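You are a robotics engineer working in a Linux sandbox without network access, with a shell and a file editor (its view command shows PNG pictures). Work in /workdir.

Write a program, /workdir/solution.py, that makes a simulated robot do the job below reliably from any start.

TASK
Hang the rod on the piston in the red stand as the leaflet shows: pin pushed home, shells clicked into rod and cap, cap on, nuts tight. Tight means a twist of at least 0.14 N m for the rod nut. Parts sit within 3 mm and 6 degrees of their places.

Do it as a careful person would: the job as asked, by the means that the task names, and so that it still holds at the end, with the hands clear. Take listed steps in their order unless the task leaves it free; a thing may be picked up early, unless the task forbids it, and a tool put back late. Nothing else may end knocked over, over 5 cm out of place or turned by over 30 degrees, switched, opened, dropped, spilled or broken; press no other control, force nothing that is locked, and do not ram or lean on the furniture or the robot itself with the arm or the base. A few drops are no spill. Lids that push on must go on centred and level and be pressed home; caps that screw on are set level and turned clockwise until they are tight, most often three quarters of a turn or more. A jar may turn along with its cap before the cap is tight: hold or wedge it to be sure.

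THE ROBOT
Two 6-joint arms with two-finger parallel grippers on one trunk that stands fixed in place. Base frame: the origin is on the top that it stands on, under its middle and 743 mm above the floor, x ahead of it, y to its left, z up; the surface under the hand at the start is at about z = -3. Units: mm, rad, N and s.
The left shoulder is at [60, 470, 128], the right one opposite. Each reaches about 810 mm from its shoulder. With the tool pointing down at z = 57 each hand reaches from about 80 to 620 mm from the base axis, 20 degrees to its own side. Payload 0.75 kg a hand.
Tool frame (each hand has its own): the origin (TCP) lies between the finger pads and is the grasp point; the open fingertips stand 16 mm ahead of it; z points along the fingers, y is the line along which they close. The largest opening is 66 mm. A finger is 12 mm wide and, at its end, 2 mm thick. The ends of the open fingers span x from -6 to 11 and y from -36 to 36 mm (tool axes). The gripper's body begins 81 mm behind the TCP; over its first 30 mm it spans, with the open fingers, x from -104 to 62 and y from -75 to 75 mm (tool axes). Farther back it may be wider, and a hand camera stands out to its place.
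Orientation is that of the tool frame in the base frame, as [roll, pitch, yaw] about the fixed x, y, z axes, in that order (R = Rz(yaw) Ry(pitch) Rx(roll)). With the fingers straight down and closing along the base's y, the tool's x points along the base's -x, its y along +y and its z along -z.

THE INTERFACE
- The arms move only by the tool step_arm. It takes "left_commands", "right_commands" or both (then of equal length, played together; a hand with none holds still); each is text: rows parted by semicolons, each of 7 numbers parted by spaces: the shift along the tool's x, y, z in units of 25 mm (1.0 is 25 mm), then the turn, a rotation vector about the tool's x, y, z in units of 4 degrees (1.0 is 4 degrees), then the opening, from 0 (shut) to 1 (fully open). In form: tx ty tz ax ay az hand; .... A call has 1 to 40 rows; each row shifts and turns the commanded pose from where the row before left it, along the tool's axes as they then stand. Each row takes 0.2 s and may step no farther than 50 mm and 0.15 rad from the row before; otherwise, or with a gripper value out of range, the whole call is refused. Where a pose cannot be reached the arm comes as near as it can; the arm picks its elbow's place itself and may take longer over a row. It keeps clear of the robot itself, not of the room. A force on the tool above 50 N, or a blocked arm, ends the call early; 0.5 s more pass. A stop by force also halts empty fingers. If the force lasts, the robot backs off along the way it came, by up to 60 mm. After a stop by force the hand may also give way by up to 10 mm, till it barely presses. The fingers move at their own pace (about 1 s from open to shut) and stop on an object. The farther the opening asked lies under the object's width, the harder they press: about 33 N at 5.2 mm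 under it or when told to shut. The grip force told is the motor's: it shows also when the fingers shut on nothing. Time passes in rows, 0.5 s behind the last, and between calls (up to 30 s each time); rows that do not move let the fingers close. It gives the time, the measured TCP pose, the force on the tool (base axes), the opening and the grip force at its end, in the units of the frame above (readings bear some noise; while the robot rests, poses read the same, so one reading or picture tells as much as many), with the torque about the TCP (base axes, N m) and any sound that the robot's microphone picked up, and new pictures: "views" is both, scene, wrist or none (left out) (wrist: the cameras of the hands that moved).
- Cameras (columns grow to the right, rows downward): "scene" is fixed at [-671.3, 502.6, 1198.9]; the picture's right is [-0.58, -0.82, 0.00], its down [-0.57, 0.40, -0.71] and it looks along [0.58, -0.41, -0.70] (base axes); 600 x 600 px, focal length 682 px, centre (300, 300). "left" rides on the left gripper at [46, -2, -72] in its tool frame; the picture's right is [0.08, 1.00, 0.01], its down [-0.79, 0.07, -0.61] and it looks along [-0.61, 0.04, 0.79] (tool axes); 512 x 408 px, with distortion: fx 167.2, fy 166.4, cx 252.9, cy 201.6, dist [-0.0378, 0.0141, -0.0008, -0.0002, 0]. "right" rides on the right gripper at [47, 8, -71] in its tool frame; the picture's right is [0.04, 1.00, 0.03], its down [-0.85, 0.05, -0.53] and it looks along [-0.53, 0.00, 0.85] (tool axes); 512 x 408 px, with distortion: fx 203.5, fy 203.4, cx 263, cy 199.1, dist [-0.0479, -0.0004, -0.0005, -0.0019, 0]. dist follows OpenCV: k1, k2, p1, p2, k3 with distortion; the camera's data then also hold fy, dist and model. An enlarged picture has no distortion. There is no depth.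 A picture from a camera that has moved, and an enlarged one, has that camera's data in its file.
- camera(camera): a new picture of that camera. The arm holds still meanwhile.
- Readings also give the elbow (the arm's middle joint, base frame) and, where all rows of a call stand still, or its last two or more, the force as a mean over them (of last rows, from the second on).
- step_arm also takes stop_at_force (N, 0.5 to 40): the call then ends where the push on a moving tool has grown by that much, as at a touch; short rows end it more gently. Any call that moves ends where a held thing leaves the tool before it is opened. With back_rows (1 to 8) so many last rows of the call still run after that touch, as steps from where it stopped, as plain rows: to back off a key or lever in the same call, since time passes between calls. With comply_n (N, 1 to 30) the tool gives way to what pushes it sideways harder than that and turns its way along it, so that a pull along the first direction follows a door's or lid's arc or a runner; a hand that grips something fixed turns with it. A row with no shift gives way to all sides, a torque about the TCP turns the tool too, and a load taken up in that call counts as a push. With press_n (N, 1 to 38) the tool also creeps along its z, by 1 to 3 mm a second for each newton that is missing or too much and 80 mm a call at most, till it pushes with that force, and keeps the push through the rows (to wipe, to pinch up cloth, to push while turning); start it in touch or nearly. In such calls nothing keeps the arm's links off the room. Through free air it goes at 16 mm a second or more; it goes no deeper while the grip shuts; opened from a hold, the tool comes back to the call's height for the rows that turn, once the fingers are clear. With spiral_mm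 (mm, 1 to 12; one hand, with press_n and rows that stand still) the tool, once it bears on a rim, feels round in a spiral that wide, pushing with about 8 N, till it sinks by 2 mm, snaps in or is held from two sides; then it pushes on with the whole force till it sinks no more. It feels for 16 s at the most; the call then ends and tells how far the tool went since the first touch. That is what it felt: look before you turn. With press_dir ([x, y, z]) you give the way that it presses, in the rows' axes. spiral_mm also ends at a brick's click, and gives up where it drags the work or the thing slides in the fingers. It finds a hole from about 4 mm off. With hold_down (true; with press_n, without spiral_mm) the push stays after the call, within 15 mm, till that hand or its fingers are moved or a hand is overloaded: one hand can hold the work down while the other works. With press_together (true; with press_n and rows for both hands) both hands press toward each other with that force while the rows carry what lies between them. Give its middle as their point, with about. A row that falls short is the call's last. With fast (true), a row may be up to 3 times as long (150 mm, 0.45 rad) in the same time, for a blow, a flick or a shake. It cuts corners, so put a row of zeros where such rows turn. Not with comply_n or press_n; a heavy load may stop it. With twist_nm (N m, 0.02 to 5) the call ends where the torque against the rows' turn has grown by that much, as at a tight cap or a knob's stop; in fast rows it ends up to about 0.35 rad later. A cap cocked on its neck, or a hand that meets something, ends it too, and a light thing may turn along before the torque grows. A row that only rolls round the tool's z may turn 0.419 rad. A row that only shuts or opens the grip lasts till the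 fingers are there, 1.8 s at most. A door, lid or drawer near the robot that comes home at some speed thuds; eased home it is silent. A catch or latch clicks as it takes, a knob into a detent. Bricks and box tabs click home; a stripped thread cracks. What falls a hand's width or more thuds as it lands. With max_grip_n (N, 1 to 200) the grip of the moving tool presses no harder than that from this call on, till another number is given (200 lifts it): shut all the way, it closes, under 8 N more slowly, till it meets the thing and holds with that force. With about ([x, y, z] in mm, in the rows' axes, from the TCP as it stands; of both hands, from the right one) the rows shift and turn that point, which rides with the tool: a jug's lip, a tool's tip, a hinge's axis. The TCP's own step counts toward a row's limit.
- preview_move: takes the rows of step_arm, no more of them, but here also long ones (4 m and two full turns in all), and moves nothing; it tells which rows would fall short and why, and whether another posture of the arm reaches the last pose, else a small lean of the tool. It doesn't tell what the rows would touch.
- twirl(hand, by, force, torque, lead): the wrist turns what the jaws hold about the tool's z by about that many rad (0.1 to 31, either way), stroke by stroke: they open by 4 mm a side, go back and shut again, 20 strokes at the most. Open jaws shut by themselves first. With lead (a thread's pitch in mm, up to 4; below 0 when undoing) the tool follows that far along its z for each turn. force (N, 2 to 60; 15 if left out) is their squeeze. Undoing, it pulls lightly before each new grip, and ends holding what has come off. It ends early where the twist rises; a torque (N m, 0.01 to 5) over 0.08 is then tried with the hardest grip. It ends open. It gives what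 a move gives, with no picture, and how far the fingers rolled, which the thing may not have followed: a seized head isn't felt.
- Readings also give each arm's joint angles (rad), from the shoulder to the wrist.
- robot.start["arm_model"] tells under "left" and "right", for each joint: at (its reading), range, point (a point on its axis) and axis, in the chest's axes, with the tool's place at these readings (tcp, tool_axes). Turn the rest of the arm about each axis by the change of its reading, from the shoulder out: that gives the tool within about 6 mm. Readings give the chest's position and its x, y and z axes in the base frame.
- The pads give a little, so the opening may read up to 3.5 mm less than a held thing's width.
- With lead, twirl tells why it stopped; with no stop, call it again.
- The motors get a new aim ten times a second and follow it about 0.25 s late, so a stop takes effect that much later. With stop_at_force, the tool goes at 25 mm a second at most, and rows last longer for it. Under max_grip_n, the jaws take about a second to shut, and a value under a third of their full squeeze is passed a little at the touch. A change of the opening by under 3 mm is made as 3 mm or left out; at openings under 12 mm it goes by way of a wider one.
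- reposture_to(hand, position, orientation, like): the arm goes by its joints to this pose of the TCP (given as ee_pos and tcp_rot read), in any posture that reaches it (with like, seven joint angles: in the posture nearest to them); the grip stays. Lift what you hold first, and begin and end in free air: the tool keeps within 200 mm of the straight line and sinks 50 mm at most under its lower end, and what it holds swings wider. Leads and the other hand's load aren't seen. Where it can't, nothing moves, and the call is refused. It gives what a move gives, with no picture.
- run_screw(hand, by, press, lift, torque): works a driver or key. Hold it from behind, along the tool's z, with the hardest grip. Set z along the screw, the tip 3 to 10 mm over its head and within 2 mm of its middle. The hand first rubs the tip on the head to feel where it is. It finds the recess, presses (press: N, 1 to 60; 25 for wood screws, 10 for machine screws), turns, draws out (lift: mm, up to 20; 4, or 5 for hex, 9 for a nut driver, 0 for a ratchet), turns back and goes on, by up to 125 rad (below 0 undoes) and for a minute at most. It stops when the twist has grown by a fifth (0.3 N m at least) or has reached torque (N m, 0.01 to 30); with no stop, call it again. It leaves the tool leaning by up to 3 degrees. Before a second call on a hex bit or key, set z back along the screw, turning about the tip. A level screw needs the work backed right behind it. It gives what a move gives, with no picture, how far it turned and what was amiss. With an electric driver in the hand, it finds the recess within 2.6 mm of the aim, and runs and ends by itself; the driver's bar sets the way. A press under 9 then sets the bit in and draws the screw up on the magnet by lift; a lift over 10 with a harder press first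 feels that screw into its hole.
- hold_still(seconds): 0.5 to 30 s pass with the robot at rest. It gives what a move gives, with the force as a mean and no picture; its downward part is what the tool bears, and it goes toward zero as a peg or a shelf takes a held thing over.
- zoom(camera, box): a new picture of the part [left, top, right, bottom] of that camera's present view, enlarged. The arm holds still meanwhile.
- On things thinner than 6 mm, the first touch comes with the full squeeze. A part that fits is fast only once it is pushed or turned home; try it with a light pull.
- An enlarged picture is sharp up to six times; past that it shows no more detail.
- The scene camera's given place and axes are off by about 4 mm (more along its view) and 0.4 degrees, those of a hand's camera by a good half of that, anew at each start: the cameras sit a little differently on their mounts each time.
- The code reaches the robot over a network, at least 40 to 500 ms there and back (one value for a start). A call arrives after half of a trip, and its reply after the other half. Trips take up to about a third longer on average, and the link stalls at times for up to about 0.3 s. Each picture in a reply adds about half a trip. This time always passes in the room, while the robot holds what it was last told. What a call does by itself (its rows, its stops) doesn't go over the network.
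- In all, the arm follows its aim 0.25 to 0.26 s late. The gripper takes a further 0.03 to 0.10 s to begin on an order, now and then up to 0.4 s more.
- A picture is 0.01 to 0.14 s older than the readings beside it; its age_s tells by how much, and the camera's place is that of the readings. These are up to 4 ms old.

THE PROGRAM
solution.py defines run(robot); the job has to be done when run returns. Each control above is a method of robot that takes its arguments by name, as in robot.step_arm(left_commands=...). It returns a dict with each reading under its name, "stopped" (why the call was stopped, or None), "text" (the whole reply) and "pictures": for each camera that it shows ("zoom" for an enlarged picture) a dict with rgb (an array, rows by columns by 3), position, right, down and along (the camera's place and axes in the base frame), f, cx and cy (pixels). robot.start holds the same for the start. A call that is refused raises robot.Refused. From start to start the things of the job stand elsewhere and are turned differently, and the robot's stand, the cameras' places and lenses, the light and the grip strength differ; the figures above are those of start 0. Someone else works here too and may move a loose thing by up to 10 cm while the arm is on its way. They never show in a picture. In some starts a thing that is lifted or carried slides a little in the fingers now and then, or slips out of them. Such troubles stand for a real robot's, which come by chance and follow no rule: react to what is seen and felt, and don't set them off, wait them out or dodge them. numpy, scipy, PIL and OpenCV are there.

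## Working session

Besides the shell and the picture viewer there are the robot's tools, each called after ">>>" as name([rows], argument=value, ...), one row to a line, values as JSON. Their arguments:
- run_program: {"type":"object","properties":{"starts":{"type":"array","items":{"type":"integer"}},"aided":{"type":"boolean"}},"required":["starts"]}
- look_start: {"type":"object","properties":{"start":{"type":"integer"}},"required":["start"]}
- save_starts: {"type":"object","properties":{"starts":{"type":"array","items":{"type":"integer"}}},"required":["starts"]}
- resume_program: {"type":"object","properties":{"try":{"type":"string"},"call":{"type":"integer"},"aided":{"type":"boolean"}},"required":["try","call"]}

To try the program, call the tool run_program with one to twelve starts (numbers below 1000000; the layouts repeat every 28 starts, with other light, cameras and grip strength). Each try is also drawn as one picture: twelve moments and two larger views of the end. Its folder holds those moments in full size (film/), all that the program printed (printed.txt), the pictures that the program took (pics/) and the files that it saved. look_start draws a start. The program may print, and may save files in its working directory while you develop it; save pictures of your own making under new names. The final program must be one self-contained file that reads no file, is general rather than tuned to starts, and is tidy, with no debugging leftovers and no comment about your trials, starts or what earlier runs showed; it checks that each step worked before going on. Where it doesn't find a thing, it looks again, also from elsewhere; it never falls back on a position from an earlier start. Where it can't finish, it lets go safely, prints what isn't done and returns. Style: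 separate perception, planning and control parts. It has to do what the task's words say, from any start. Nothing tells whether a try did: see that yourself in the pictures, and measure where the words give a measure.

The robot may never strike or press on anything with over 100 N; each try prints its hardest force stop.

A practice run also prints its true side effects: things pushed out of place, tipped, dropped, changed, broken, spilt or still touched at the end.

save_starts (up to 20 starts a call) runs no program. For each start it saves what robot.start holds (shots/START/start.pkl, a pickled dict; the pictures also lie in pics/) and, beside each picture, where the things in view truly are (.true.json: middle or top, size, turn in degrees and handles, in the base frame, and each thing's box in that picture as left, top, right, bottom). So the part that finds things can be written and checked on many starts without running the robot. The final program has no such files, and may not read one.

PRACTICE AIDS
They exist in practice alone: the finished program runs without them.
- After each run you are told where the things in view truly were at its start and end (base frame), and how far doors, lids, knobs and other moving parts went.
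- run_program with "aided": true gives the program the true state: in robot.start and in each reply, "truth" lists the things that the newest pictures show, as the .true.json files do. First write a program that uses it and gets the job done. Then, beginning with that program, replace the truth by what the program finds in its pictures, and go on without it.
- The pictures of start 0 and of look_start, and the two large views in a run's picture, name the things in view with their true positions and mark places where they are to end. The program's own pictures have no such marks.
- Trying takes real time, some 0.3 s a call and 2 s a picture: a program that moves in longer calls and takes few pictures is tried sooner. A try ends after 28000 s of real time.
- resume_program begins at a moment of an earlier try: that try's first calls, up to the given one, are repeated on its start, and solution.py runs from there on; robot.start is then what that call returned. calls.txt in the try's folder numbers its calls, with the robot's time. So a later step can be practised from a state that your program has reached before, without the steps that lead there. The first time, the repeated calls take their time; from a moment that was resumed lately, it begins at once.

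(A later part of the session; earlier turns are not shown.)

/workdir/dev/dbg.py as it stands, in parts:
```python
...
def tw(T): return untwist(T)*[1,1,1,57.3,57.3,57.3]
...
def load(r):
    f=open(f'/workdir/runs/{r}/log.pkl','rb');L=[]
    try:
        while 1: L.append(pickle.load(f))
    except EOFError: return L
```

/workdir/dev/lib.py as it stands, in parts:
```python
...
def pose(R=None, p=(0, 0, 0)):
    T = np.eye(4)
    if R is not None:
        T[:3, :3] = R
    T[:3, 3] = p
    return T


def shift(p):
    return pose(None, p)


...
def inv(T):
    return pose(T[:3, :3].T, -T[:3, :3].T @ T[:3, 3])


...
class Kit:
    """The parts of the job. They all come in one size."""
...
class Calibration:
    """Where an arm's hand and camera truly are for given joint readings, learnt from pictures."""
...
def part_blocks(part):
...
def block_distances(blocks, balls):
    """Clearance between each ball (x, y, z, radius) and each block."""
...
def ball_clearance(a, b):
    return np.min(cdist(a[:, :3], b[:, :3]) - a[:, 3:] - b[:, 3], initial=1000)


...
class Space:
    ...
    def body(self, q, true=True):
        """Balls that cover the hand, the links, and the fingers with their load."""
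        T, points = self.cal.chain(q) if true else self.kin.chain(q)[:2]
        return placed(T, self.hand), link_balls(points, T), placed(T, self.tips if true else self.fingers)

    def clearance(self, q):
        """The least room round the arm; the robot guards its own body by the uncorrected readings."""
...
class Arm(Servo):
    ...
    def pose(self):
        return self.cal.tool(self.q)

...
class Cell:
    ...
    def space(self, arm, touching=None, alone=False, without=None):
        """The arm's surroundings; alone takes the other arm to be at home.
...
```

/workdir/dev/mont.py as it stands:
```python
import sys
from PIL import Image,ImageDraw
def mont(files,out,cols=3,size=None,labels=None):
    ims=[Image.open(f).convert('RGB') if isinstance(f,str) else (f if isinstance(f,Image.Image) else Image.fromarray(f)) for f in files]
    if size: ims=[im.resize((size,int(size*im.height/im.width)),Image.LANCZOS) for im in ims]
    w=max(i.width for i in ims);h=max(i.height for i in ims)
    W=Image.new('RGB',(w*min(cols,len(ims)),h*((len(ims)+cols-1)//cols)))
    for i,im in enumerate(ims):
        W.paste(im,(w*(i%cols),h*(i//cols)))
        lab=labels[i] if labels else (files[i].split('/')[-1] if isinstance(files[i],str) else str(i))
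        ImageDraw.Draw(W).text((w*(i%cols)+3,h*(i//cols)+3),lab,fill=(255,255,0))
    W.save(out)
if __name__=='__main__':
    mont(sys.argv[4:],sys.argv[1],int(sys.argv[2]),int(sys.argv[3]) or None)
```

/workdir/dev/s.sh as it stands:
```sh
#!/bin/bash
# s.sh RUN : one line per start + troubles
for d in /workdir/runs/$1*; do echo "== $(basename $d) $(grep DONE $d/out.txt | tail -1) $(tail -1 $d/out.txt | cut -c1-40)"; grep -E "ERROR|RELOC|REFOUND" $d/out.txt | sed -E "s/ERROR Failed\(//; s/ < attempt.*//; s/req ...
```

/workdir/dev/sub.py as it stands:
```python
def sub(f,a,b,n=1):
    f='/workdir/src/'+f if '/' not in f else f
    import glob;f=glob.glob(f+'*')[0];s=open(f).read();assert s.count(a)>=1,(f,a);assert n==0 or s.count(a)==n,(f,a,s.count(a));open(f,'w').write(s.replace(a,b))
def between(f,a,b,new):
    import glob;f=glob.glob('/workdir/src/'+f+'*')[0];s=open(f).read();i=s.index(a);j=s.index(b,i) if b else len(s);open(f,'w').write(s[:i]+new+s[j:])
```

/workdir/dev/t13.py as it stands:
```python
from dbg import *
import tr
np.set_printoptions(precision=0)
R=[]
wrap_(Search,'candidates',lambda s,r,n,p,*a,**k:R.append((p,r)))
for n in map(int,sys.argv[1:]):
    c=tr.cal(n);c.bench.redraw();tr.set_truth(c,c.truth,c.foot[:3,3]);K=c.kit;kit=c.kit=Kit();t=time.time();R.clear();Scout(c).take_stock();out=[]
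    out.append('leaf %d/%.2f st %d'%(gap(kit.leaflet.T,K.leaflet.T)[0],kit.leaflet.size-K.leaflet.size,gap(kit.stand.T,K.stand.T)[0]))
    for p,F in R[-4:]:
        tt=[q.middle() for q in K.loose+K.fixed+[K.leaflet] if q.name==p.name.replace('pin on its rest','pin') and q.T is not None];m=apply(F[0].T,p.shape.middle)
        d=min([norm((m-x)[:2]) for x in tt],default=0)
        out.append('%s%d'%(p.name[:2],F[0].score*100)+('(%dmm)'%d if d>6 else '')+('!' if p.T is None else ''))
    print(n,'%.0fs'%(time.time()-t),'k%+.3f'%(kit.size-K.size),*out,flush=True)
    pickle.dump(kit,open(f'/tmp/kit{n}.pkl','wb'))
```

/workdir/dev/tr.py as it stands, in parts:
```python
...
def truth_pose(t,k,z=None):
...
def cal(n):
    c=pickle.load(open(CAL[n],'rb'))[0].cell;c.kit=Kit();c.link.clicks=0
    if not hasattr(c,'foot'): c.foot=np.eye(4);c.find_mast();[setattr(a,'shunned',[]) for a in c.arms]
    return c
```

```bash
cd /workdir/dev; ps aux | grep t17 | head -3 | cut -c1-150; cat > /tmp/p.py <<'E'
from sub import *
sub('/workdir/dev/tr.py',"c.kit=Kit();c.link.clicks=0\n","""c.kit=Kit();c.link.clicked=False
    for v in c.bench.views: v.offset=np.zeros(2)
    for a in c.arms:
        if len(a.cal.x)<len(Calibration.SPREAD): a.cal=Calibration(a.kin,a.cal.told_seat)
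""")
E
PYTHONPATH=.:$PYTHONPATH python3 /tmp/p.py; OMP_NUM_THREADS=1 timeout 550 python3 t13.py 35 28 29 33 39 40 41 42 44 45 46 48 2>&1 | tail -12; tail -n +11 /tmp/t17_before.txt
```

```text
agent     8026  0.0  0.0   4320  2680 ?        S    14:37   0:00 grep t17
35 45s k+0.006 leaf 4/-0.01 st 0 sh52 sh37 nu38 nu36
28 42s k+0.004 leaf 7/-0.01 st 1 sh39 sh38 nu42 nu30
29 41s k+0.001 leaf 5/-0.01 st 1 sh41 sh41 nu39 nu39
33 43s k+0.003 leaf 10/-0.01 st 2 sh53 sh47 nu35(6mm) nu35
39 41s k-0.003 leaf 4/-0.01 st 0 sh44 sh41 nu35 nu35
40 42s k+0.001 leaf 2/0.00 st 1 sh39 sh45 nu31 nu28
41 42s k-0.003 leaf 8/-0.02 st 1 sh51 sh36 nu38 nu38
42 43s k-0.002 leaf 11/-0.02 st 3 sh43(6mm) sh40(9mm) nu39(7mm) nu36(7mm)
44 42s k+0.001 leaf 4/-0.01 st 0 sh52 sh50 nu40 nu38
45 38s k+0.000 leaf 5/-0.01 st 1 sh51 sh35 nu25(138mm)! nu25(138mm)!
46 42s k+0.003 leaf 8/-0.01 st 1 sh47 sh43 nu33 nu33
48 43s k+0.003 leaf 6/-0.01 st 1 sh50 sh58 nu53 nu48
11 10s ro1lr pi2lr sh2r cap@0 sh8r ca2rl nu0r [r285 c0] nu1r [r285 c0]
12 9s ro2lr pi2l sh1r cap@0 sh6r ca2rl nu1r [r285 c0] nu? [l255 c0]
13 8s ro2lr pi4l sh4l cap@0 sh4r ca2rl nu3r [l255 c0] nu0l [l270 c0]
14 7s ro1lr pi13l sh0r cap@0 sh6r ca2rl nu0r [r300 c0] nu1r [r285 c0]
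15 8s ro1lr pi5l sh0r cap@1 sh1r ca2rl nu4r [r300 c0] nu1r [l255 c0]
16 8s ro1lr pi2l sh1l cap@1 sh5r ca2rl nu1r [r285 c0] nu9r [l255 c0]
17 8s ro1lr pi5l sh0r cap@0 sh7r ca2rl nu1r [r300 c0] nu1r [l270 c0]
18 25s ro2lr pi3l sh4r cap@0 sh0r ca2rl nuinf(25)2l [r285 c0] nu1l [l270 c0]
19 8s ro2lr pi2l sh1r cap@2 sh5r ca2rl nu0r [r300 c0] nu10r [l270 c0]
20 13s ro2lr pi3l sh0r cap@0 shinf(3)1r ca2rl nu1r [r285 c0] nuinf(5)1l [l255 c0]
21 19s ro1lr pi2l sh1r cap@0 shinf(3)inf(4)1r ca2rl nu15(2)0r [r300 c0] nu2r [l270 c0]
22 11s ro1lr pi1l sh1l cap@0 sh0r ca2rl nuinf(7)0r [r300 c0] nu0l [l255 c0]
23 9s ro1lr pi2l sh0r cap@2 sh4r ca3lr nu0r [r300 c0] nu3r [l270 c0]
24 9s ro2lr pi2l shinf(4)2l cap@0 sh5r ca2rl nu0r [r285 c0] nu9r [l300 c0]
25 7s ro2lr pi2l sh0r cap@0 sh1r ca2rl nu0r [r300 c0] nu2r [l270 c0]
26 7s ro1lr pi2l sh1l cap@0 sh2r ca2rl nu6r [r270 c0] nu0l [l270 c0]
27 7s ro2lr pi3l sh1r cap@0 sh1r ca2rl nu0r [r300 c0] nu6l [l270 c0]
```

>>> run_program(starts=[32,35,61,67,68,69,70,71,72,73,74,75], aided=true)

```text
start 32: the program ran to its end; ended at 2402 s after 1202 calls; force stops 0; side effects: none; picture: runs/034_start32/film.png
truly, at the start (base frame, mm): studded rod middle [174.0, 174.0, 10.0], turned 167.0 degrees; wrist pin middle [183.0, 309.0, 21.0], turned -92.0 degrees; rod cap middle [302.0, 42.0, 15.0], turned -147.0 degrees; bearing shell middle [180.0, -243.0, 11.0], turned 28.0 degrees; bearing shell middle [172.0, -330.0, 11.0], turned -123.0 degrees; rod nut middle [347.0, -216.0, 5.0], turned 68.0 degrees; rod nut middle [244.0, -318.0, 5.0], turned 40.0 degrees; leaflet middle [495.0, 219.0, 133.0], turned -91.0 degrees; bare piston middle [181.0, -12.0, 38.0], turned 178.0 degrees
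truly, at the end (base frame, mm): studded rod middle [179.0, -11.0, 112.0], turned 177.0 degrees; wrist pin middle [180.0, -12.0, 41.0], turned -94.0 degrees; rod cap middle [178.0, -11.0, 179.0], turned 177.0 degrees; bearing shell middle [179.0, -11.0, 153.0], turned -3.0 degrees; bearing shell middle [178.0, -11.0, 175.0], turned 177.0 degrees; rod nut middle [177.0, -41.0, 194.0], turned 163.0 degrees; rod nut middle [180.0, 19.0, 193.0], turned 169.0 degrees; leaflet middle [495.0, 219.0, 133.0], turned -91.0 degrees

start 35: the program ran to its end; ended at 2591 s after 1413 calls; force stops 2, the hardest at 56 N; side effects: none; picture: runs/034_start35/film.png
truly, at the start (base frame, mm): studded rod middle [72.0, 173.0, 1.0], turned -174.0 degrees; wrist pin middle [175.0, 338.0, 12.0], turned -94.0 degrees; rod cap middle [312.0, -67.0, 6.0], turned 0.0 degrees; bearing shell middle [197.0, 80.0, 14.0], turned 41.0 degrees; bearing shell middle [62.0, -191.0, 0.0], turned -103.0 degrees; rod nut middle [157.0, -122.0, -4.0], turned -64.0 degrees; rod nut middle [266.0, -92.0, -4.0], turned -162.0 degrees; leaflet middle [411.0, 305.0, 114.0], turned -88.0 degrees; bare piston middle [161.0, 18.0, 30.0], turned 176.0 degrees
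truly, at the end (base frame, mm): studded rod middle [161.0, 18.0, 106.0], turned -6.0 degrees; wrist pin middle [161.0, 18.0, 32.0], turned 84.0 degrees; rod cap middle [161.0, 17.0, 175.0], turned -6.0 degrees; bearing shell middle [161.0, 17.0, 171.0], turned -6.0 degrees; bearing shell middle [161.0, 17.0, 148.0], turned 175.0 degrees; rod nut middle [158.0, -14.0, 189.0], turned 65.0 degrees; rod nut middle [164.0, 48.0, 190.0], turned 5.0 degrees; leaflet middle [411.0, 305.0, 114.0], turned -88.0 degrees

start 61: the program ran to its end; ended at 1838 s after 972 calls; force stops 0; side effects: none; picture: runs/034_start61/film.png
truly, at the start (base frame, mm): studded rod middle [188.0, 222.0, 9.0], turned -164.0 degrees; wrist pin middle [122.0, 315.0, 20.0], turned -85.0 degrees; rod cap middle [375.0, -149.0, 13.0], turned 12.0 degrees; bearing shell middle [252.0, -15.0, 9.0], turned -133.0 degrees; bearing shell middle [56.0, -325.0, 9.0], turned 49.0 degrees; rod nut middle [359.0, 21.0, 4.0], turned 158.0 degrees; rod nut middle [314.0, -363.0, 4.0], turned -45.0 degrees; leaflet middle [455.0, 350.0, 136.0], turned -88.0 degrees; lead chart middle [732.0, 351.0, 126.0], turned 95.0 degrees
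truly, at the end (base frame, mm): studded rod middle [160.0, -4.0, 110.0], turned -176.0 degrees; wrist pin middle [159.0, -3.0, 39.0], turned 94.0 degrees; rod cap middle [160.0, -4.0, 178.0], turned -176.0 degrees; bearing shell middle [160.0, -4.0, 174.0], turned -175.0 degrees; bearing shell middle [160.0, -4.0, 151.0], turned -176.0 degrees; rod nut middle [158.0, 26.0, 192.0], turned -153.0 degrees; rod nut middle [162.0, -34.0, 192.0], turned 84.0 degrees; leaflet middle [455.0, 350.0, 136.0], turned -88.0 degrees

start 67: the program ran to its end; ended at 1857 s after 888 calls; force stops 0; side effects: none; picture: runs/034_start67/film.png
truly, at the start (base frame, mm): studded rod middle [240.0, 90.0, 1.0], turned 163.0 degrees; wrist pin middle [165.0, 239.0, 12.0], turned -96.0 degrees; rod cap middle [297.0, -228.0, 5.0], turned 110.0 degrees; bearing shell middle [212.0, -510.0, 1.0], turned 133.0 degrees; bearing shell middle [113.0, -222.0, 1.0], turned 103.0 degrees; rod nut middle [289.0, -69.0, -4.0], turned 47.0 degrees; rod nut middle [54.0, -172.0, -4.0], turned 138.0 degrees; leaflet middle [471.0, 225.0, 118.0], turned -98.0 degrees; bare piston middle [142.0, -80.0, 28.0], turned 174.0 degrees
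truly, at the end (base frame, mm): studded rod middle [143.0, -82.0, 100.0], turned 174.0 degrees; wrist pin middle [143.0, -80.0, 31.0], turned -96.0 degrees; rod cap middle [143.0, -83.0, 166.0], turned -6.0 degrees; bearing shell middle [143.0, -83.0, 163.0], turned -6.0 degrees; bearing shell middle [143.0, -83.0, 140.0], turned 175.0 degrees; rod nut middle [140.0, -113.0, 186.0], turned -122.0 degrees; rod nut middle [146.0, -54.0, 187.0], turned 177.0 degrees; leaflet middle [471.0, 225.0, 118.0], turned -98.0 degrees

start 68: the program ran to its end; ended at 1241 s after 716 calls; force stops 6, the hardest at 59 N; side effects: none; picture: runs/034_start68/film.png
truly, at the start (base frame, mm): studded rod middle [108.0, 177.0, 7.0], turned 161.0 degrees; wrist pin middle [179.0, 332.0, 19.0], turned -92.0 degrees; rod cap middle [336.0, -87.0, 12.0], turned 36.0 degrees; bearing shell middle [189.0, -305.0, 8.0], turned -2.0 degrees; bearing shell middle [203.0, -424.0, 8.0], turned -110.0 degrees; rod nut middle [77.0, -7.0, 2.0], turned -94.0 degrees; bare piston middle [176.0, 11.0, 37.0], turned 178.0 degrees; leaflet middle [377.0, 218.0, 121.0], turned -81.0 degrees
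truly, at the end (base frame, mm): studded rod middle [177.0, 10.0, 115.0], turned 178.0 degrees; rod cap middle [336.0, -87.0, 12.0], turned 36.0 degrees; bearing shell middle [342.0, -173.0, 8.0], turned -144.0 degrees; bearing shell middle [177.0, 9.0, 159.0], turned 177.0 degrees; rod nut middle [47.0, -100.0, 2.0], turned -5.0 degrees; rod nut middle [77.0, -7.0, 2.0], turned -94.0 degrees

start 69: the program ran to its end; ended at 1823 s after 1059 calls; force stops 0; side effects: none; picture: runs/034_start69/film.png
truly, at the start (base frame, mm): studded rod middle [248.0, 216.0, 8.0], turned 173.0 degrees; wrist pin middle [138.0, 355.0, 20.0], turned -84.0 degrees; rod cap middle [305.0, 59.0, 13.0], turned 9.0 degrees; bearing shell middle [243.0, -19.0, 21.0], turned -38.0 degrees; bearing shell middle [210.0, -350.0, 9.0], turned -120.0 degrees; rod nut middle [366.0, -87.0, 3.0], turned 56.0 degrees; rod nut middle [370.0, 35.0, 3.0], turned 21.0 degrees; bare piston middle [180.0, 38.0, 37.0], turned -174.0 degrees; leaflet middle [452.0, 405.0, 139.0], turned -85.0 degrees
truly, at the end (base frame, mm): studded rod middle [180.0, 37.0, 115.0], turned -174.0 degrees; wrist pin middle [180.0, 38.0, 40.0], turned 96.0 degrees; rod cap middle [179.0, 37.0, 186.0], turned -174.0 degrees; bearing shell middle [180.0, 37.0, 158.0], turned 6.0 degrees; bearing shell middle [179.0, 37.0, 181.0], turned 6.0 degrees; rod nut middle [183.0, 6.0, 200.0], turned 21.0 degrees; rod nut middle [177.0, 69.0, 201.0], turned -100.0 degrees; leaflet middle [452.0, 405.0, 139.0], turned -85.0 degrees

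start 70: the program ran to its end; ended at 1980 s after 1031 calls; force stops 1, the hardest at 54 N; side effects: none; picture: runs/034_start70/film.png
truly, at the start (base frame, mm): studded rod middle [150.0, 161.0, 11.0], turned 179.0 degrees; wrist pin middle [139.0, 270.0, 22.0], turned -88.0 degrees; rod cap middle [56.0, -158.0, 16.0], turned -83.0 degrees; bearing shell middle [163.0, -265.0, 11.0], turned 155.0 degrees; bearing shell middle [218.0, -482.0, 11.0], turned -45.0 degrees; rod nut middle [312.0, -261.0, 6.0], turned 30.0 degrees; rod nut middle [198.0, -338.0, 6.0], turned -166.0 degrees; leaflet middle [474.0, 289.0, 142.0], turned -89.0 degrees
truly, at the end (base frame, mm): studded rod middle [158.0, -49.0, 117.0], turned -178.0 degrees; wrist pin middle [159.0, -49.0, 43.0], turned -88.0 degrees; rod cap middle [159.0, -48.0, 188.0], turned 1.0 degrees; bearing shell middle [158.0, -49.0, 160.0], turned -178.0 degrees; bearing shell middle [159.0, -48.0, 184.0], turned -179.0 degrees; rod nut middle [159.0, -80.0, 203.0], turned -169.0 degrees; rod nut middle [158.0, -17.0, 203.0], turned 70.0 degrees; leaflet middle [474.0, 289.0, 142.0], turned -89.0 degrees

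start 71: the program ran to its end; ended at 4628 s after 2165 calls; force stops 0; side effects: none; picture: runs/034_start71/film.png
truly, at the start (base frame, mm): studded rod middle [182.0, 152.0, 10.0], turned -175.0 degrees; wrist pin middle [153.0, 292.0, 21.0], turned -92.0 degrees; rod cap middle [228.0, -123.0, 15.0], turned 83.0 degrees; bearing shell middle [295.0, -262.0, 10.0], turned -163.0 degrees; bearing shell middle [177.0, -242.0, 10.0], turned 125.0 degrees; rod nut middle [56.0, -311.0, 5.0], turned -26.0 degrees; rod nut middle [244.0, -60.0, 5.0], turned 42.0 degrees; bare piston middle [151.0, -28.0, 38.0], turned 178.0 degrees; leaflet middle [463.0, 177.0, 139.0], turned -83.0 degrees
truly, at the end (base frame, mm): studded rod middle [152.0, -27.0, 113.0], turned 177.0 degrees; wrist pin middle [152.0, -28.0, 41.0], turned 87.0 degrees; rod cap middle [228.0, -123.0, 15.0], turned 83.0 degrees; bearing shell middle [295.0, -262.0, 10.0], turned -163.0 degrees; bearing shell middle [177.0, -242.0, 10.0], turned 125.0 degrees; rod nut middle [56.0, -311.0, 5.0], turned -26.0 degrees; rod nut middle [244.0, -60.0, 5.0], turned 42.0 degrees; leaflet middle [463.0, 177.0, 139.0], turned -83.0 degrees

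start 72: the program ran to its end; ended at 4767 s after 1956 calls; force stops 0; side effects: none; picture: runs/034_start72/film.png
truly, at the start (base frame, mm): studded rod middle [76.0, 185.0, 11.0], turned -147.0 degrees; wrist pin middle [157.0, 312.0, 23.0], turned -91.0 degrees; rod cap middle [269.0, -75.0, 16.0], turned -162.0 degrees; bearing shell middle [274.0, 78.0, 11.0], turned 70.0 degrees; bearing shell middle [206.0, -446.0, 11.0], turned 100.0 degrees; rod nut middle [259.0, -256.0, 6.0], turned -34.0 degrees; rod nut middle [287.0, -330.0, 6.0], turned -142.0 degrees; leaflet middle [458.0, 255.0, 136.0], turned -102.0 degrees; bare piston middle [164.0, -8.0, 41.0], turned 179.0 degrees; lead chart middle [768.0, 285.0, 132.0], turned 89.0 degrees
truly, at the end (base frame, mm): studded rod middle [165.0, -9.0, 120.0], turned 179.0 degrees; wrist pin middle [164.0, -8.0, 44.0], turned -91.0 degrees; rod cap middle [366.0, -29.0, 40.0], turned -5.0 degrees; bearing shell middle [165.0, -9.0, 164.0], turned 179.0 degrees; bearing shell middle [366.0, -33.0, 40.0], turned 175.0 degrees; rod nut middle [259.0, -256.0, 6.0], turned -34.0 degrees; rod nut middle [287.0, -330.0, 6.0], turned -142.0 degrees; leaflet middle [458.0, 255.0, 136.0], turned -102.0 degrees

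start 73: the program ran to its end; ended at 2257 s after 1256 calls; force stops 0; side effects: none; picture: runs/034_start73/film.png
truly, at the start (base frame, mm): studded rod middle [223.0, 173.0, 6.0], turned -143.0 degrees; wrist pin middle [127.0, 301.0, 17.0], turned -86.0 degrees; rod cap middle [49.0, -142.0, 11.0], turned -39.0 degrees; bearing shell middle [244.0, -94.0, 7.0], turned -10.0 degrees; bearing shell middle [311.0, -39.0, 7.0], turned 29.0 degrees; rod nut middle [304.0, -100.0, 1.0], turned 80.0 degrees; rod nut middle [334.0, -123.0, 1.0], turned -29.0 degrees; leaflet middle [433.0, 293.0, 128.0], turned -89.0 degrees; bare piston middle [157.0, -18.0, 33.0], turned -176.0 degrees
truly, at the end (base frame, mm): studded rod middle [156.0, -18.0, 106.0], turned 3.0 degrees; wrist pin middle [157.0, -17.0, 36.0], turned 93.0 degrees; rod cap middle [156.0, -18.0, 173.0], turned -177.0 degrees; bearing shell middle [156.0, -18.0, 146.0], turned 2.0 degrees; bearing shell middle [156.0, -18.0, 169.0], turned 3.0 degrees; rod nut middle [154.0, 12.0, 187.0], turned -70.0 degrees; rod nut middle [157.0, -48.0, 187.0], turned -72.0 degrees; leaflet middle [433.0, 293.0, 128.0], turned -89.0 degrees

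start 74: the program ran to its end; ended at 1275 s after 603 calls; force stops 0; side effects: none; picture: runs/034_start74/film.png
truly, at the start (base frame, mm): studded rod middle [87.0, 186.0, 7.0], turned -169.0 degrees; wrist pin middle [147.0, 339.0, 18.0], turned -87.0 degrees; rod cap middle [20.0, -214.0, 12.0], turned 168.0 degrees; bearing shell middle [323.0, -331.0, 7.0], turned -156.0 degrees; bearing shell middle [99.0, -303.0, 7.0], turned -167.0 degrees; rod nut middle [94.0, 30.0, 2.0], turned -72.0 degrees; rod nut middle [267.0, 3.0, 2.0], turned -137.0 degrees; leaflet middle [450.0, 310.0, 132.0], turned -75.0 degrees; lead chart middle [758.0, 348.0, 131.0], turned 93.0 degrees
truly, at the end (base frame, mm): studded rod middle [172.0, 21.0, 107.0], turned -177.0 degrees; wrist pin middle [172.0, 19.0, 37.0], turned 93.0 degrees; rod cap middle [172.0, 22.0, 174.0], turned -177.0 degrees; bearing shell middle [172.0, 22.0, 147.0], turned -176.0 degrees; bearing shell middle [172.0, 22.0, 170.0], turned -176.0 degrees; rod nut middle [94.0, 30.0, 2.0], turned -72.0 degrees; rod nut middle [171.0, 53.0, 194.0], turned -39.0 degrees; leaflet middle [450.0, 310.0, 132.0], turned -75.0 degrees

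start 75: the program ran to its end; ended at 728 s after 413 calls; force stops 0; side effects: none; picture: runs/034_start75/film.png
truly, at the start (base frame, mm): studded rod middle [166.0, 225.0, 2.0], turned 177.0 degrees; wrist pin middle [120.0, 292.0, 13.0], turned -86.0 degrees; rod cap middle [25.0, -118.0, 7.0], turned -85.0 degrees; bearing shell middle [300.0, -291.0, 3.0], turned -3.0 degrees; bearing shell middle [77.0, -298.0, 3.0], turned 46.0 degrees; rod nut middle [249.0, -304.0, -2.0], turned -106.0 degrees; rod nut middle [195.0, -390.0, -2.0], turned 144.0 degrees; leaflet middle [442.0, 297.0, 119.0], turned -75.0 degrees; lead chart middle [731.0, 316.0, 135.0], turned 94.0 degrees
truly, at the end (base frame, mm): studded rod middle [154.0, -25.0, 103.0], turned 4.0 degrees; wrist pin middle [153.0, -26.0, 33.0], turned 93.0 degrees; rod cap middle [25.0, -118.0, 7.0], turned -85.0 degrees; bearing shell middle [154.0, -25.0, 143.0], turned 4.0 degrees; bearing shell middle [4.0, -303.0, 3.0], turned 34.0 degrees; rod nut middle [249.0, -304.0, -2.0], turned -106.0 degrees; rod nut middle [195.0, -390.0, -2.0], turned 144.0 degrees; leaflet middle [442.0, 297.0, 119.0], turned -75.0 degrees
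```

```bash
cd /workdir
dev/s.sh 034 5 135 | sed -E 's/; the commanded pose.*//; s/ < (acquire|fetch|present).*//'
```

```text
== 034_start32 [1197 2385s c204] DONE pin checked [1202 2402s c204] END
[252 476s] 'the left arm stopped: out of reach') check < send < follow < traverse < travel < travel < reach_for < drive_pin
[549 949s] 'the nut does not go onto its stud') start_nut < <lambda>
[590 1018s] 'the right arm cannot move straight there') line < slide < let_go < stroke < start_nut < <lambda>
[661 1209s] REFOUND nut [ 357.56 -212.51 6.56] [0.02 0. 1. ]
[902 1694s] 'the right arm cannot move straight there') line < slide < close_on < tighten < tighten_nut < <lambda>
== 034_start35 [1410 2579s c253] DONE pin checked [1413 2591s c253] END
[317 530s] RELOCATED shell [ 336.96 -212.7 -0.07]
[347 580s] RELOCATED shell [409.03 -14.14 0.13]
[427 690s] 'the shell is not where it should be') measure < sight < approach < pick
[534 898s] REFOUND shell [197.58 77.88 14.03] [-0. -0.02 1. ]
[564 952s] RELOCATED shell [158. 142.44 0.97]
== 034_start61 [970 1824s c174] DONE pin checked [972 1838s c175] END
[592 1029s] 'the fingers did not close well on the nut') close_on < tighten < tighten_nut < <lambda>
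== 034_start67 [746 1378s c179] DONE second nut on [888 1857s c206] END
[289 531s] 'the pin is not where it should be') measure < inspect < pin_shortfall < drive_pin
[314 583s] REFOUND pin [141.07 -79.68 30.89] [-0.01 0.01 1. ]
[411 829s] REFOUND cap [ 296.09 -227.3 5.42] [-0. 0. 1.]
[760 1431s] 'the right arm cannot move straight there') line < slide < close_on < tighten < tighten_nut < <lambda>
[774 1478s] 'the right arm cannot move straight there') line < slide < close_on < tighten < tighten_nut < <lambda>
== 034_start68 [564 960s c133] DONE shell clicked into the rod [716 1241s c146] END
[272 470s] 'the pin does not go home') drive_pin
[304 512s] 'the pin is not where it should be') measure < inspect < pin_shortfall < drive_pin
[332 559s] REFOUND pin [176.1 12.82 40.42] [0. 0.01 1. ]
[354 597s] 'the pin is not where it should be') measure < inspect < pin_shortfall < drive_pin
[386 647s] REFOUND pin [176.24 12.42 40.48] [0.02 0. 1. ]
== 034_start69 [1054 1803s c167] DONE pin checked [1059 1823s c168] END
== 034_start70 [1028 1964s c180] DONE pin checked [1031 1980s c180] END
[302 550s] 'the shell is not where it should be') measure < sight < approach < pick
[324 582s] REFOUND shell [ 171.65 -238.04 12.37] [-0. -0.06 1. ]
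[774 1424s] 'the right arm cannot move straight there') line < slide < close_on < tighten < tighten_nut < <lambda>
[789 1473s] 'the right arm cannot move straight there') line < slide < close_on < tighten < tighten_nut < <lambda>
[958 1824s] 'the right arm cannot move straight there') line < slide < close_on < tighten < tighten_nut < <lambda>
== 034_start71 [268 409s c98] DONE pin started [2165 4628s c701] END
[224 364s] 'the robot refused reposture_to: it found no way there; nothing moved') call < traverse < travel
[303 461s] 'the pin is not where it should be') measure < inspect < pin_shortfall < drive_pin
[330 507s] REFOUND pin [157.09 -27.77 41.6 ] [ 0. -0. 1.]
[348 538s] 'the pin is not where it should be') measure < inspect < pin_shortfall < drive_pin
[600 1082s] 'the pin was not found') make_sure < start_pin < drive_pin
== 034_start72 [445 700s c114] DONE shell clicked into the cap [1956 4767s c851] END
[460 733s] 'the right arm stopped: stopped in row 36 (right hand): the held thing left the tool
[671 1240s] 'the cap was not found') make_sure < put_cap
[881 1792s] 'the cap was not found') make_sure < put_cap
[1101 2393s] 'the cap was not found') make_sure < put_cap
[1310 2969s] 'the cap was not found') make_sure < put_cap
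== 034_start73 [1252 2242s c220] DONE pin checked [1256 2256s c220] END
[289 514s] 'the pin is not where it should be') measure < inspect < pin_shortfall < drive_pin
[316 565s] REFOUND pin [159.55 -17.37 36.92] [0. 0. 1.]
[339 604s] 'the pin is not where it should be') measure < inspect < pin_shortfall < drive_pin
[363 648s] REFOUND pin [158.83 -17.97 37.14] [-0.03 -0.02 1. ]
[384 686s] 'the pin is not where it should be') measure < inspect < pin_shortfall < drive_pin
== 034_start74 [564 925s c131] DONE first nut on [603 1275s c463] END
[564 925s] 'no hand can bring the nut to its place') fetch
[568 963s] 'no hand can bring the nut to its place') fetch
[572 999s] 'no hand can bring the nut to its place') fetch
[576 1036s] 'no hand can bring the nut to its place') fetch
[579 1071s] 'no hand can bring the nut to its place') fetch
== 034_start75 [350 540s c101] DONE shell clicked into the rod [413 728s c196] END
[358 551s] 'the shell is not where it should be') measure < sight < approach < pick
[382 585s] REFOUND shell [ 130.92 -269.89 5.01] [ 0.01 0.04 -1. ]
[382 585s] 'no hand can bring the shell to its place') fetch
[386 606s] 'no hand can bring the shell to its place') fetch
[389 621s] 'no hand can bring the shell to its place') fetch
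```

```bash
cd /workdir; for s in 67 68 71 73; do grep -E "inspect pin sc" runs/034_start$s/out.txt | awk '{if($1!=l)print; l=$1}' | sed -n 2,4p | cut -c1-120; done; f() { grep -E "inspect pin sc" runs/034_start$1/out.txt | awk '{if($1!=l)print $4; l=$1}' | sed -n $2p | sed 's/fit//' | xargs printf "runs/034_start$1/fit%03d.jpg"; }; python3 dev/mont.py view/a.jpg 2 600 $(f 67 2) $(f 68 3) $(f 71 2) $(f 73 2)
```

```text
[289 531s c106] fit36 inspect pin sc 0.06 [11] [ 0.77 -0.05 0.06 0. 0.1 0.08] sl [0.02]
[338 632s c114] fit48 inspect pin sc 0.64 [77] [ 0.61 -0.08 -0.05 -0. -0.06 0.19] sl [0.02]
[272 470s c94] fit34 inspect pin sc 0.59 [11, 124] [-1.69 0.5 0.04 -0. 0.5 -1.17] sl [0.15 0.24]
[304 512s c96] fit40 inspect pin sc 0.00 [] [0. 0. 0. 0. 0. 0.] sl []
[354 597s c104] fit58 inspect pin sc 0.00 [] [0. 0. 0. 0. 0. 0.] sl []
[303 461s c99] fit28 inspect pin sc 0.10 [16] [-0.09 -0.08 -0.02 0. -0. 0.19] sl [0.02]
[348 538s c107] fit42 inspect pin sc 0.00 [] [0. 0. 0. 0. 0. 0.] sl []
[289 514s c108] fit52 inspect pin sc 0.11 [14, 28] [ 1.71 0.3 0.27 -0. 0.49 -0.57] sl [0.13 0.02]
[339 604s c115] fit64 inspect pin sc 0.00 [] [0. 0. 0. 0. 0. 0.] sl []
[384 686s c123] fit76 inspect pin sc 0.00 [] [0. 0. 0. 0. 0. 0.] sl []
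```

View /workdir/view/a.jpg

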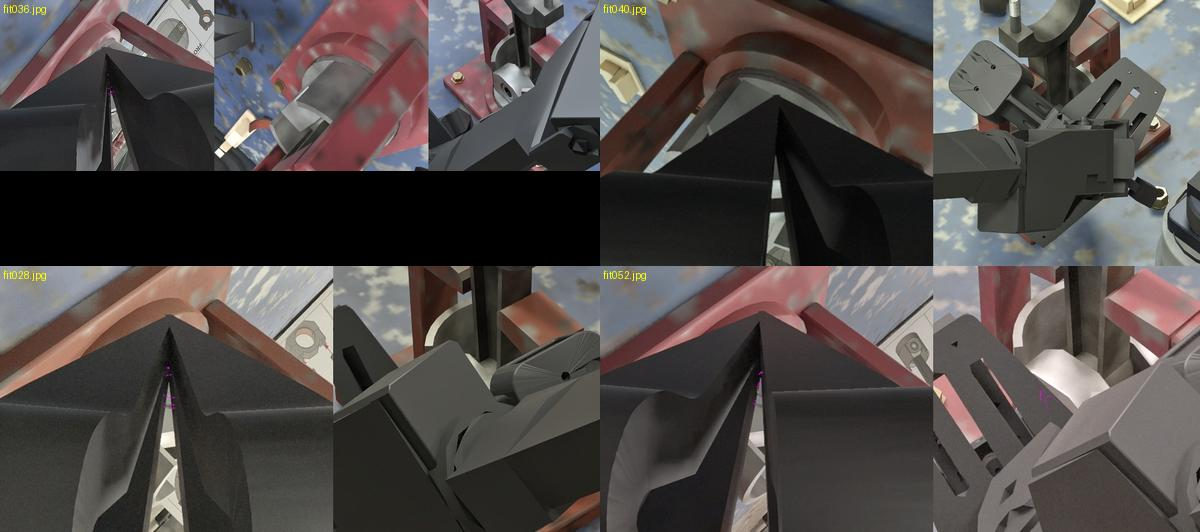

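```bash
cd /workdir; p() { awk -F'[][ ]' "\$2>=$2 && \$2<=$3" runs/034_start$1/out.txt | grep -v -E "${4:-XXX}" | sed -E 's/ [0-9]+s c[0-9]+//; s/ sl \[.*//' | cut -c1-${5:-150}; echo; }; p 75 358 382 "sight|TRUTH"; grep -E "ERROR" runs/034_start68/out.txt | tail -12 | sed -E 's/ [0-9]+s c[0-9]+//; s/:[0-9]+//g' | cut -c1-210 | head -7; grep -E "ERROR" runs/034_start{35,70}/out.txt | grep -i force | sed -E 's/:[0-9]+//g' | cut -c1-330
```

```text
[363] travel right [ 2.38 -0.51 2.48 -0.54 1.39 0.8 ] [ 12. -308. 125.]
[368] travel right [ 0.68 -0.28 2.31 0.22 1.51 1.87] [ 159. -314. 126.]
[371] travel right [ 1.99 -0.16 2.17 -0.39 1.52 1.42] [ 30. -252. 130.]
[374] travel right [ 1.58 0.1 1.87 -0.12 1.74 -1.28] [ 65. -209. 137.]
[378] fit47 confirm shell sc 0.03 [212, 24] [ 0.73 1.32 -0.13 -2.16 2.75 -2.17]
[378] fit48 confirm shell sc 0.03 [212, 25] [ 0.04 0.03 -0.01 -0.34 0.41 -0.09]
[380] fit49 confirm shell sc 0.47 [212] [ 0.74 0.12 0.09 1.94 0.55 -0.24]
[380] fit50 confirm shell sc 0.47 [212] [ 0.09 0.03 0.09 0.06 -0.02 -0.03]
[382] fit51 confirm shell sc 0.44 [88] [ 6.19 1.56 -0.01 -1.6 0.47 -2.17]
[382] fit52 confirm shell sc 0.60 [133] [ 0.34 0.2 -0.06 -0.32 0.1 0.03]
[382] REFOUND shell [ 130.92 -269.89 5.01] [ 0.01 0.04 -1. ]
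[382] ERROR Failed('no hand can bring the shell to its place') require:33 < fetch:2256 < present:2439 < lay_shell:2606 < fit_shell:2591 < <lambda>:238

[404] ERROR Failed('the pin is not where it should be') measure < inspect < pin_shortfall < drive_pin < attempt
[451] ERROR Failed('the pin is not where it should be') measure < inspect < pin_shortfall < drive_pin < attempt
[581] ERROR Failed('the left arm stopped: stopped in row 24 (left hand): the force on the tool passed its limit at 50 N (the readings are from after the stop); the commanded pose is now the measured one') check
[586] ERROR Failed('the left arm stopped: stopped in row 10 (left hand): the force on the tool passed its limit at 50 N (the readings are from after the stop); the commanded pose is now the measured one') check
[591] ERROR Failed('the left arm stopped: stopped in row 14 (left hand): the force on the tool passed its limit at 50 N (the readings are from after the stop); the commanded pose is now the measured one') check
[628] ERROR Failed('the left arm stopped: stopped in row 21 (left hand): the force on the tool passed its limit at 50 N (the readings are from after the stop); the commanded pose is now the measured one') check
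[633] ERROR Failed('the left arm stopped: stopped in row 11 (left hand): the force on the tool passed its limit at 50 N (the readings are from after the stop); the commanded pose is now the measured one') check
runs/034_start35/out.txt:[1365 2498s c248] ERROR Failed('the left arm stopped: stopped in row 8 (left hand): the force on the tool passed its limit at 53 N (the readings are from after the stop); the commanded pose is now the measured one') check < send < follow < slide < close_on < straighten < attempt
runs/034_start35/out.txt:[1379 2521s c249] ERROR Failed('the left arm stopped: stopped in row 7 (left hand): the force on the tool passed its limit at 56 N (the readings are from after the stop); the commanded pose is now the measured one') check < send < follow < slide < close_on < straighten < attempt
runs/034_start70/out.txt:[993 1897s c177] ERROR Failed('the right arm stopped: stopped in row 6 (right hand): the force on the tool passed its limit at 54 N (the readings are from after the stop); the commanded pose is now the measured one') check < send < follow < slide < close_on < straighten < attempt
```

```bash
cd /workdir; cat > dev/p.sh <<'E'
#!/bin/bash
# p.sh RUN_startN from to [exclude] [width]
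awk -F'[][ ]' "\$2>=$2 && \$2<=$3" /workdir/runs/$1/out.txt | grep -v -E "${4:-XXX}" | sed -E 's/ [0-9]+s c[0-9]+//; s/ sl \[.*//; s/:[0-9]+//g; s/ \(the readings are.*measured one//; s/ERROR Failed//' | cut -c1-${5:-150}; echo
E
chmod +x dev/p.sh; dev/p.sh 034_start68 564 592 "TRUTH|>>" 200; dev/p.sh 034_start35 1352 1400 "TRUTH|>>|ERROR"; dev/p.sh 034_start70 982 1015 "TRUTH|>>|ERROR";  python3 dev/mont.py view/a.jpg 2 500 runs/034_start75/fit050.jpg runs/034_start75/fit052.jpg; ls runs/034_start68/film
```

```text
[564] fit111 measure_base rod sc 0.53 [148, 299] [-0.21 -0.18 0.01 0.14 0.08 -0.05]
[564] fit112 inspect shell sc 0.62 [110, 163] [-0.37 0.1 -0.81 0.16 -0.08 0.07]
[564] inspect shell in rod [ 0.1 -0.1 131.89 -0.17 -0.19 179.54]
[564] DONE shell clicked into the rod
[564] CHECKPOINT 5 call 564
[565] travel right [ 0.97 -0.31 2.38 -0.03 1.08 2.55] [ 190. -285. 89.]
[569] fit113 sight shell sc 0.75 [146, 195] [-0.1 -0.03 -0.13 0.09 0.23 0.04]
[572] fit114 sight shell sc 0.72 [144, 160] [ 0.07 -0.04 -0.04 -0.01 -0.02 0.07]
[573] settle right 0 err [-0.05 0.5 1.11] deg 0.48
[575] push right 2 missing -0.58 e 0.00 err [-0.29 -1.06 -0.57] deg 0.06 F [-1.1, -2.9, 0.4]
[576] grip shell right dw -0.85
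[578] travel left [ 0. -0.35 1.45 -0. 1.85 0.01] [317. 472. 369.]
[579] travel right [ 0.98 0.5 1.38 -0.02 1.28 1.9 ] [326. -71. 76.]
[581] ('the left arm stopped: stopped in row 24 (left hand): the force on the tool passed its limit at 50 N') check < send < follow < traverse < travel < face < present < lay_shell < fit_shell < <lamb
[584] travel right [ 0.91 0.45 1.44 -0.02 1.26 -1.31] [ 348. -102. 78.]
[586] ('the left arm stopped: stopped in row 10 (left hand): the force on the tool passed its limit at 50 N') check < send < follow < traverse < travel < face < present < lay_shell < fit_shell < <lamb
[589] travel right [ 0.92 0.45 1.44 -0.02 1.26 -1.31] [347. -99. 80.]
[591] ('the left arm stopped: stopped in row 14 (left hand): the force on the tool passed its limit at 50 N') check < send < follow < traverse < travel < face < present < lay_shell < fit_shell < <lamb

[1352] stroke peak 0.43 43
[1355] fit224 look rod sc 0.53 [179, 156, 162] [-0.01 -0.07 0.1 -0.05 -0.02 -0.12]
[1355] fit225 look nut sc 0.47 [110, 108, 112] [-0.05 -0.18 -0.06 -0.24 -0.14 5.8 ]
[1355] nutlook h 0.19 yaw 9.83 rod [ 0.16 -0.18 -9.51]
[1355] DONE second nut tight
[1355] CHECKPOINT 13 call 1355
[1356] travel right [-0.01 -0.35 1.45 0.01 1.86 0. ] [ 315. -475. 369.]
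[1357] travel left [-1.36 0.39 1.11 0.03 1.66 0.51] [161. 13. 207.]
[1361] fit226 sight rod sc 0.50 [62, 202] [-2.14 -0.15 -0. 0.02 -1.88 0.01]
[1364] fit227 sight rod sc 0.59 [33, 191] [-0.55 0.36 0.14 0.35 -0.45 0.46]
[1372] travel left [-1.39 0.34 1.18 0.07 1.61 -2.66] [153. 20. 206.]
[1375] fit228 sight rod sc 0.49 [75, 158] [ 3.34 0.69 0.11 -0.48 2.55 -0.25]
[1378] fit229 sight rod sc 0.19 [34, 181] [ 1.05 0.26 0.05 -0.26 -0.42 0.02]
[1378] fit230 sight rod sc 0.48 [88, 165] [ 4.15 0.2 0.48 -0.19 2.85 -0.42]
[1378] fit231 sight rod sc 0.47 [88, 166] [ 0.14 0.03 0.03 -0.02 0.01 -0.06]
[1386] travel left [-0. -0.35 1.45 0. 1.86 -0. ] [319. 466. 372.]
[1387] travel right [1.31 0.53 0.87 0.1 1.73 0.01] [172. 19. 205.]
[1391] fit232 sight rod sc 0.53 [73, 199] [-2.86 -0.43 -0.41 0.4 -2.39 0.54]
[1394] fit233 sight rod sc 0.55 [32, 175] [-0.74 0.41 -0.21 0.29 -0.66 0.01]
[1395] settle right 0 err [0.25 0.22 0.39] deg 0.15
[1397] push right 2 missing -0.47 e 0.00 err [ 0.06 0.01 -0.47] deg 0.30 F [0.1, -1.4, 1.4]
[1398] grip rod right dw -0.02
[1399] settle right 0 err [-0.04 -0.24 0.21] deg 0.52

[983] fit207 look rod sc 0.52 [205, 202, 187] [-0.04 -0.1 0.03 -0.16 0.07 0.04]
[983] fit208 look nut sc 0.38 [118, 108, 98] [-0.41 -0.17 0.3 0.08 0.36 6.27]
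[983] fit209 look nut sc 0.38 [117, 108, 98] [-0.44 -0.19 0.29 0.07 0.74 6.07]
[983] fit210 look nut sc 0.38 [117, 108, 98] [0.02 0. 0.01 0.01 0.07 0.26]
[983] fit211 look nut sc 0.38 [117, 108, 98] [-0.48 -0.21 0.28 -0.11 0.93 5.81]
[983] fit212 look nut sc 0.38 [117, 108, 98] [0.03 0.01 0.02 0.06 0.04 0.44]
[983] nutlook h 0.42 yaw 6.32 rod [ 0.2 0.03 -9.35]
[983] DONE second nut tight
[983] CHECKPOINT 13 call 983
[984] travel left [ 0. -0.35 1.45 -0. 1.85 -0.01] [328. 461. 371.]
[985] travel right [ 1.38 0.25 1.26 -0.05 1.57 -0.03] [159. -50. 221.]
[989] fit213 sight rod sc 0.55 [37, 193] [ 1. -0.14 0.31 0.56 0.54 -0.18]
[992] fit214 sight rod sc 0.55 [37, 192] [-0.16 -0.02 -0.01 0.27 0.32 0.07]
[998] travel right [ 0. -0.35 1.46 -0. 1.85 -0.01] [ 307. -472. 368.]
[1000] travel left [-1.33 0.38 1.12 -0.07 1.44 0.35] [157. -36. 215.]
[1004] fit215 sight rod sc 0.55 [32, 171] [-1.37 -0.04 0.04 -0.13 -0.72 0.35]
[1007] fit216 sight rod sc 0.56 [26, 179] [ 0.18 0.03 -0.12 0. 0.03 -0.01]
[1011] settle left 3 err [-0.35 -0.22 0.99] deg 0.32
[1014] push left 3 missing -0.57 e 1.50 err [-0.04 0.22 -0.65] deg 0.21 F [2.6, -9.5, 1.3]
[1015] grip rod left dw 0.07

00_0s.png
01_40s.png
02_77s.png
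03_129s.png
04_231s.png
05_289s.png
06_409s.png
07_511s.png
08_718s.png
09_992s.png
10_1102s.png
11_1241s.png
```

View /workdir/view/a.jpg

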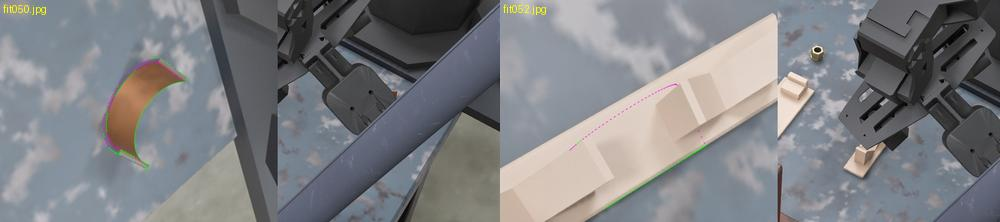

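```bash
cd /workdir/dev; cat > t22.py <<'E'
"""leaflet estimate against the truth, for runs"""
from dbg import *
import tr
for d in sorted(glob.glob('/workdir/runs/%s_*'%sys.argv[1])):
    c=pickle.load(open(d+'/ck_1.pkl','rb'))[0].cell;L=c.kit.leaflet
    t=[t for t in c.truth if t['name']=='leaflet'][0];p=[t for t in c.truth if t['name'].endswith('piston')][0]
    off=c.kit.stand.T[:3,3]-p['centre'];off[2]=0
    print(d[-2:],tw(inv(shift(off)@tr.truth_pose(t,1))@L.T)[[0,1,2,5]].round(),'size %.3f'%L.size,np.divide(t['size'],[412,189,260]),end=' | ')
E
python3 t22.py 03[34]; cat > /tmp/a.py <<'E'
from dbg import *
c=pickle.load(open('/workdir/runs/034_start68/ck_5.pkl','rb'))[0].cell
for n,i,k,x in load('034_start68'):
    c.link.readings={**c.link.readings,**x}
    if x.get('stopped') and i<600:
        a=c.arms[0];s=c.space(a);h,l,t=s.body(a.q)
        print(i,a.q,a.pose()[:3,3].round(),x['left_wrist_force'],'clear',s.clearance(a.q),[block_distances(np.array(part_blocks(c.kit.leaflet)),b).min().round() for b in (h,l,t)],ball_clearance(np.vstack([h,l,t]),s.balls))
E
echo; PYTHONPATH=.:$PYTHONPATH python3 /tmp/a.py
```

```text
28 [ 1. -3.  5. -1.] size 0.988 [1. 1. 1.] | 29 [ 1. -0.  4. -0.] size 1.001 [1. 1. 1.] | 30 [ 1. -1.  4. -1.] size 0.956 [0.96 0.96 0.96] | 31 [ 4. -5.  5. -0.] size 0.950 [0.96 0.96 0.96] | 35 [ 2. -3.  2. -1.] size 0.946 [0.96 0.95 0.96] | 36 [-0. -5.  6. -1.] size 1.017 [1.03 1.03 1.03] | 37 [ 1. -1.  4.  0.] size 0.936 [0.94 0.94 0.94] | t4 [-1. -5.  7.  0.] size 1.006 [1.02 1.03 1.03] | 32 [-1. -6.  7.  0.] size 1.006 [1.02 1.03 1.03] | 35 [ 2. -3.  3. -1.] size 0.946 [0.96 0.95 0.96] | 61 [ 6. -7.  4. -0.] size 1.050 [1.06 1.06 1.06] | 67 [-1. -2.  4. -0.] size 0.970 [0.98 0.98 0.98] | 68 [-416. -507.    1.  -99.] size 1.035 [0.96 0.96 0.96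] | 69 [ 1. -5.  6. -0.] size 1.079 [1.09 1.1  1.1 ] | 70 [ 6. -8.  7. -2.] size 1.074 [1.09 1.09 1.09] | 71 [ 0. -5.  6. -0.] size 1.059 [1.08 1.07 1.08] | 72 [-0. -2.  5. -0.] size 1.041 [1.05 1.05 1.05] | 73 [-4. -1.  5.  0.] size 1.004 [1.02 1.02 1.02] | 74 [ 1. -5.  5. -0.] size 1.032 [1.04 1.04 1.05] | 75 [-1.  0.  2.  1.] size 0.974 [0.98 0.98 0.98] | 
581 [-0.46  0.23  1.59 -1.08  1.24 -1.3 ] [394. 116. 230.] [-1.0, -1.5, 3.1] clear 82.08373080662099 [np.float64(630.0), np.float64(675.0), np.float64(554.0)] 121.753988795282
586 [-0.52  0.49  1.2  -1.1   1.37 -1.55] [423.  60. 235.] [7.8, -6.5, 5.2] clear 68.38091228891416 [np.float64(602.0), np.float64(647.0), np.float64(524.0)] 103.72790804690669
591 [-0.57  0.5   1.25 -1.19  1.23 -0.31] [422.  30. 224.] [-3.3, -0.3, 1.4] clear 69.41290609891384 [np.float64(568.0), np.float64(616.0), np.float64(495.0)] 69.41290609891384
```

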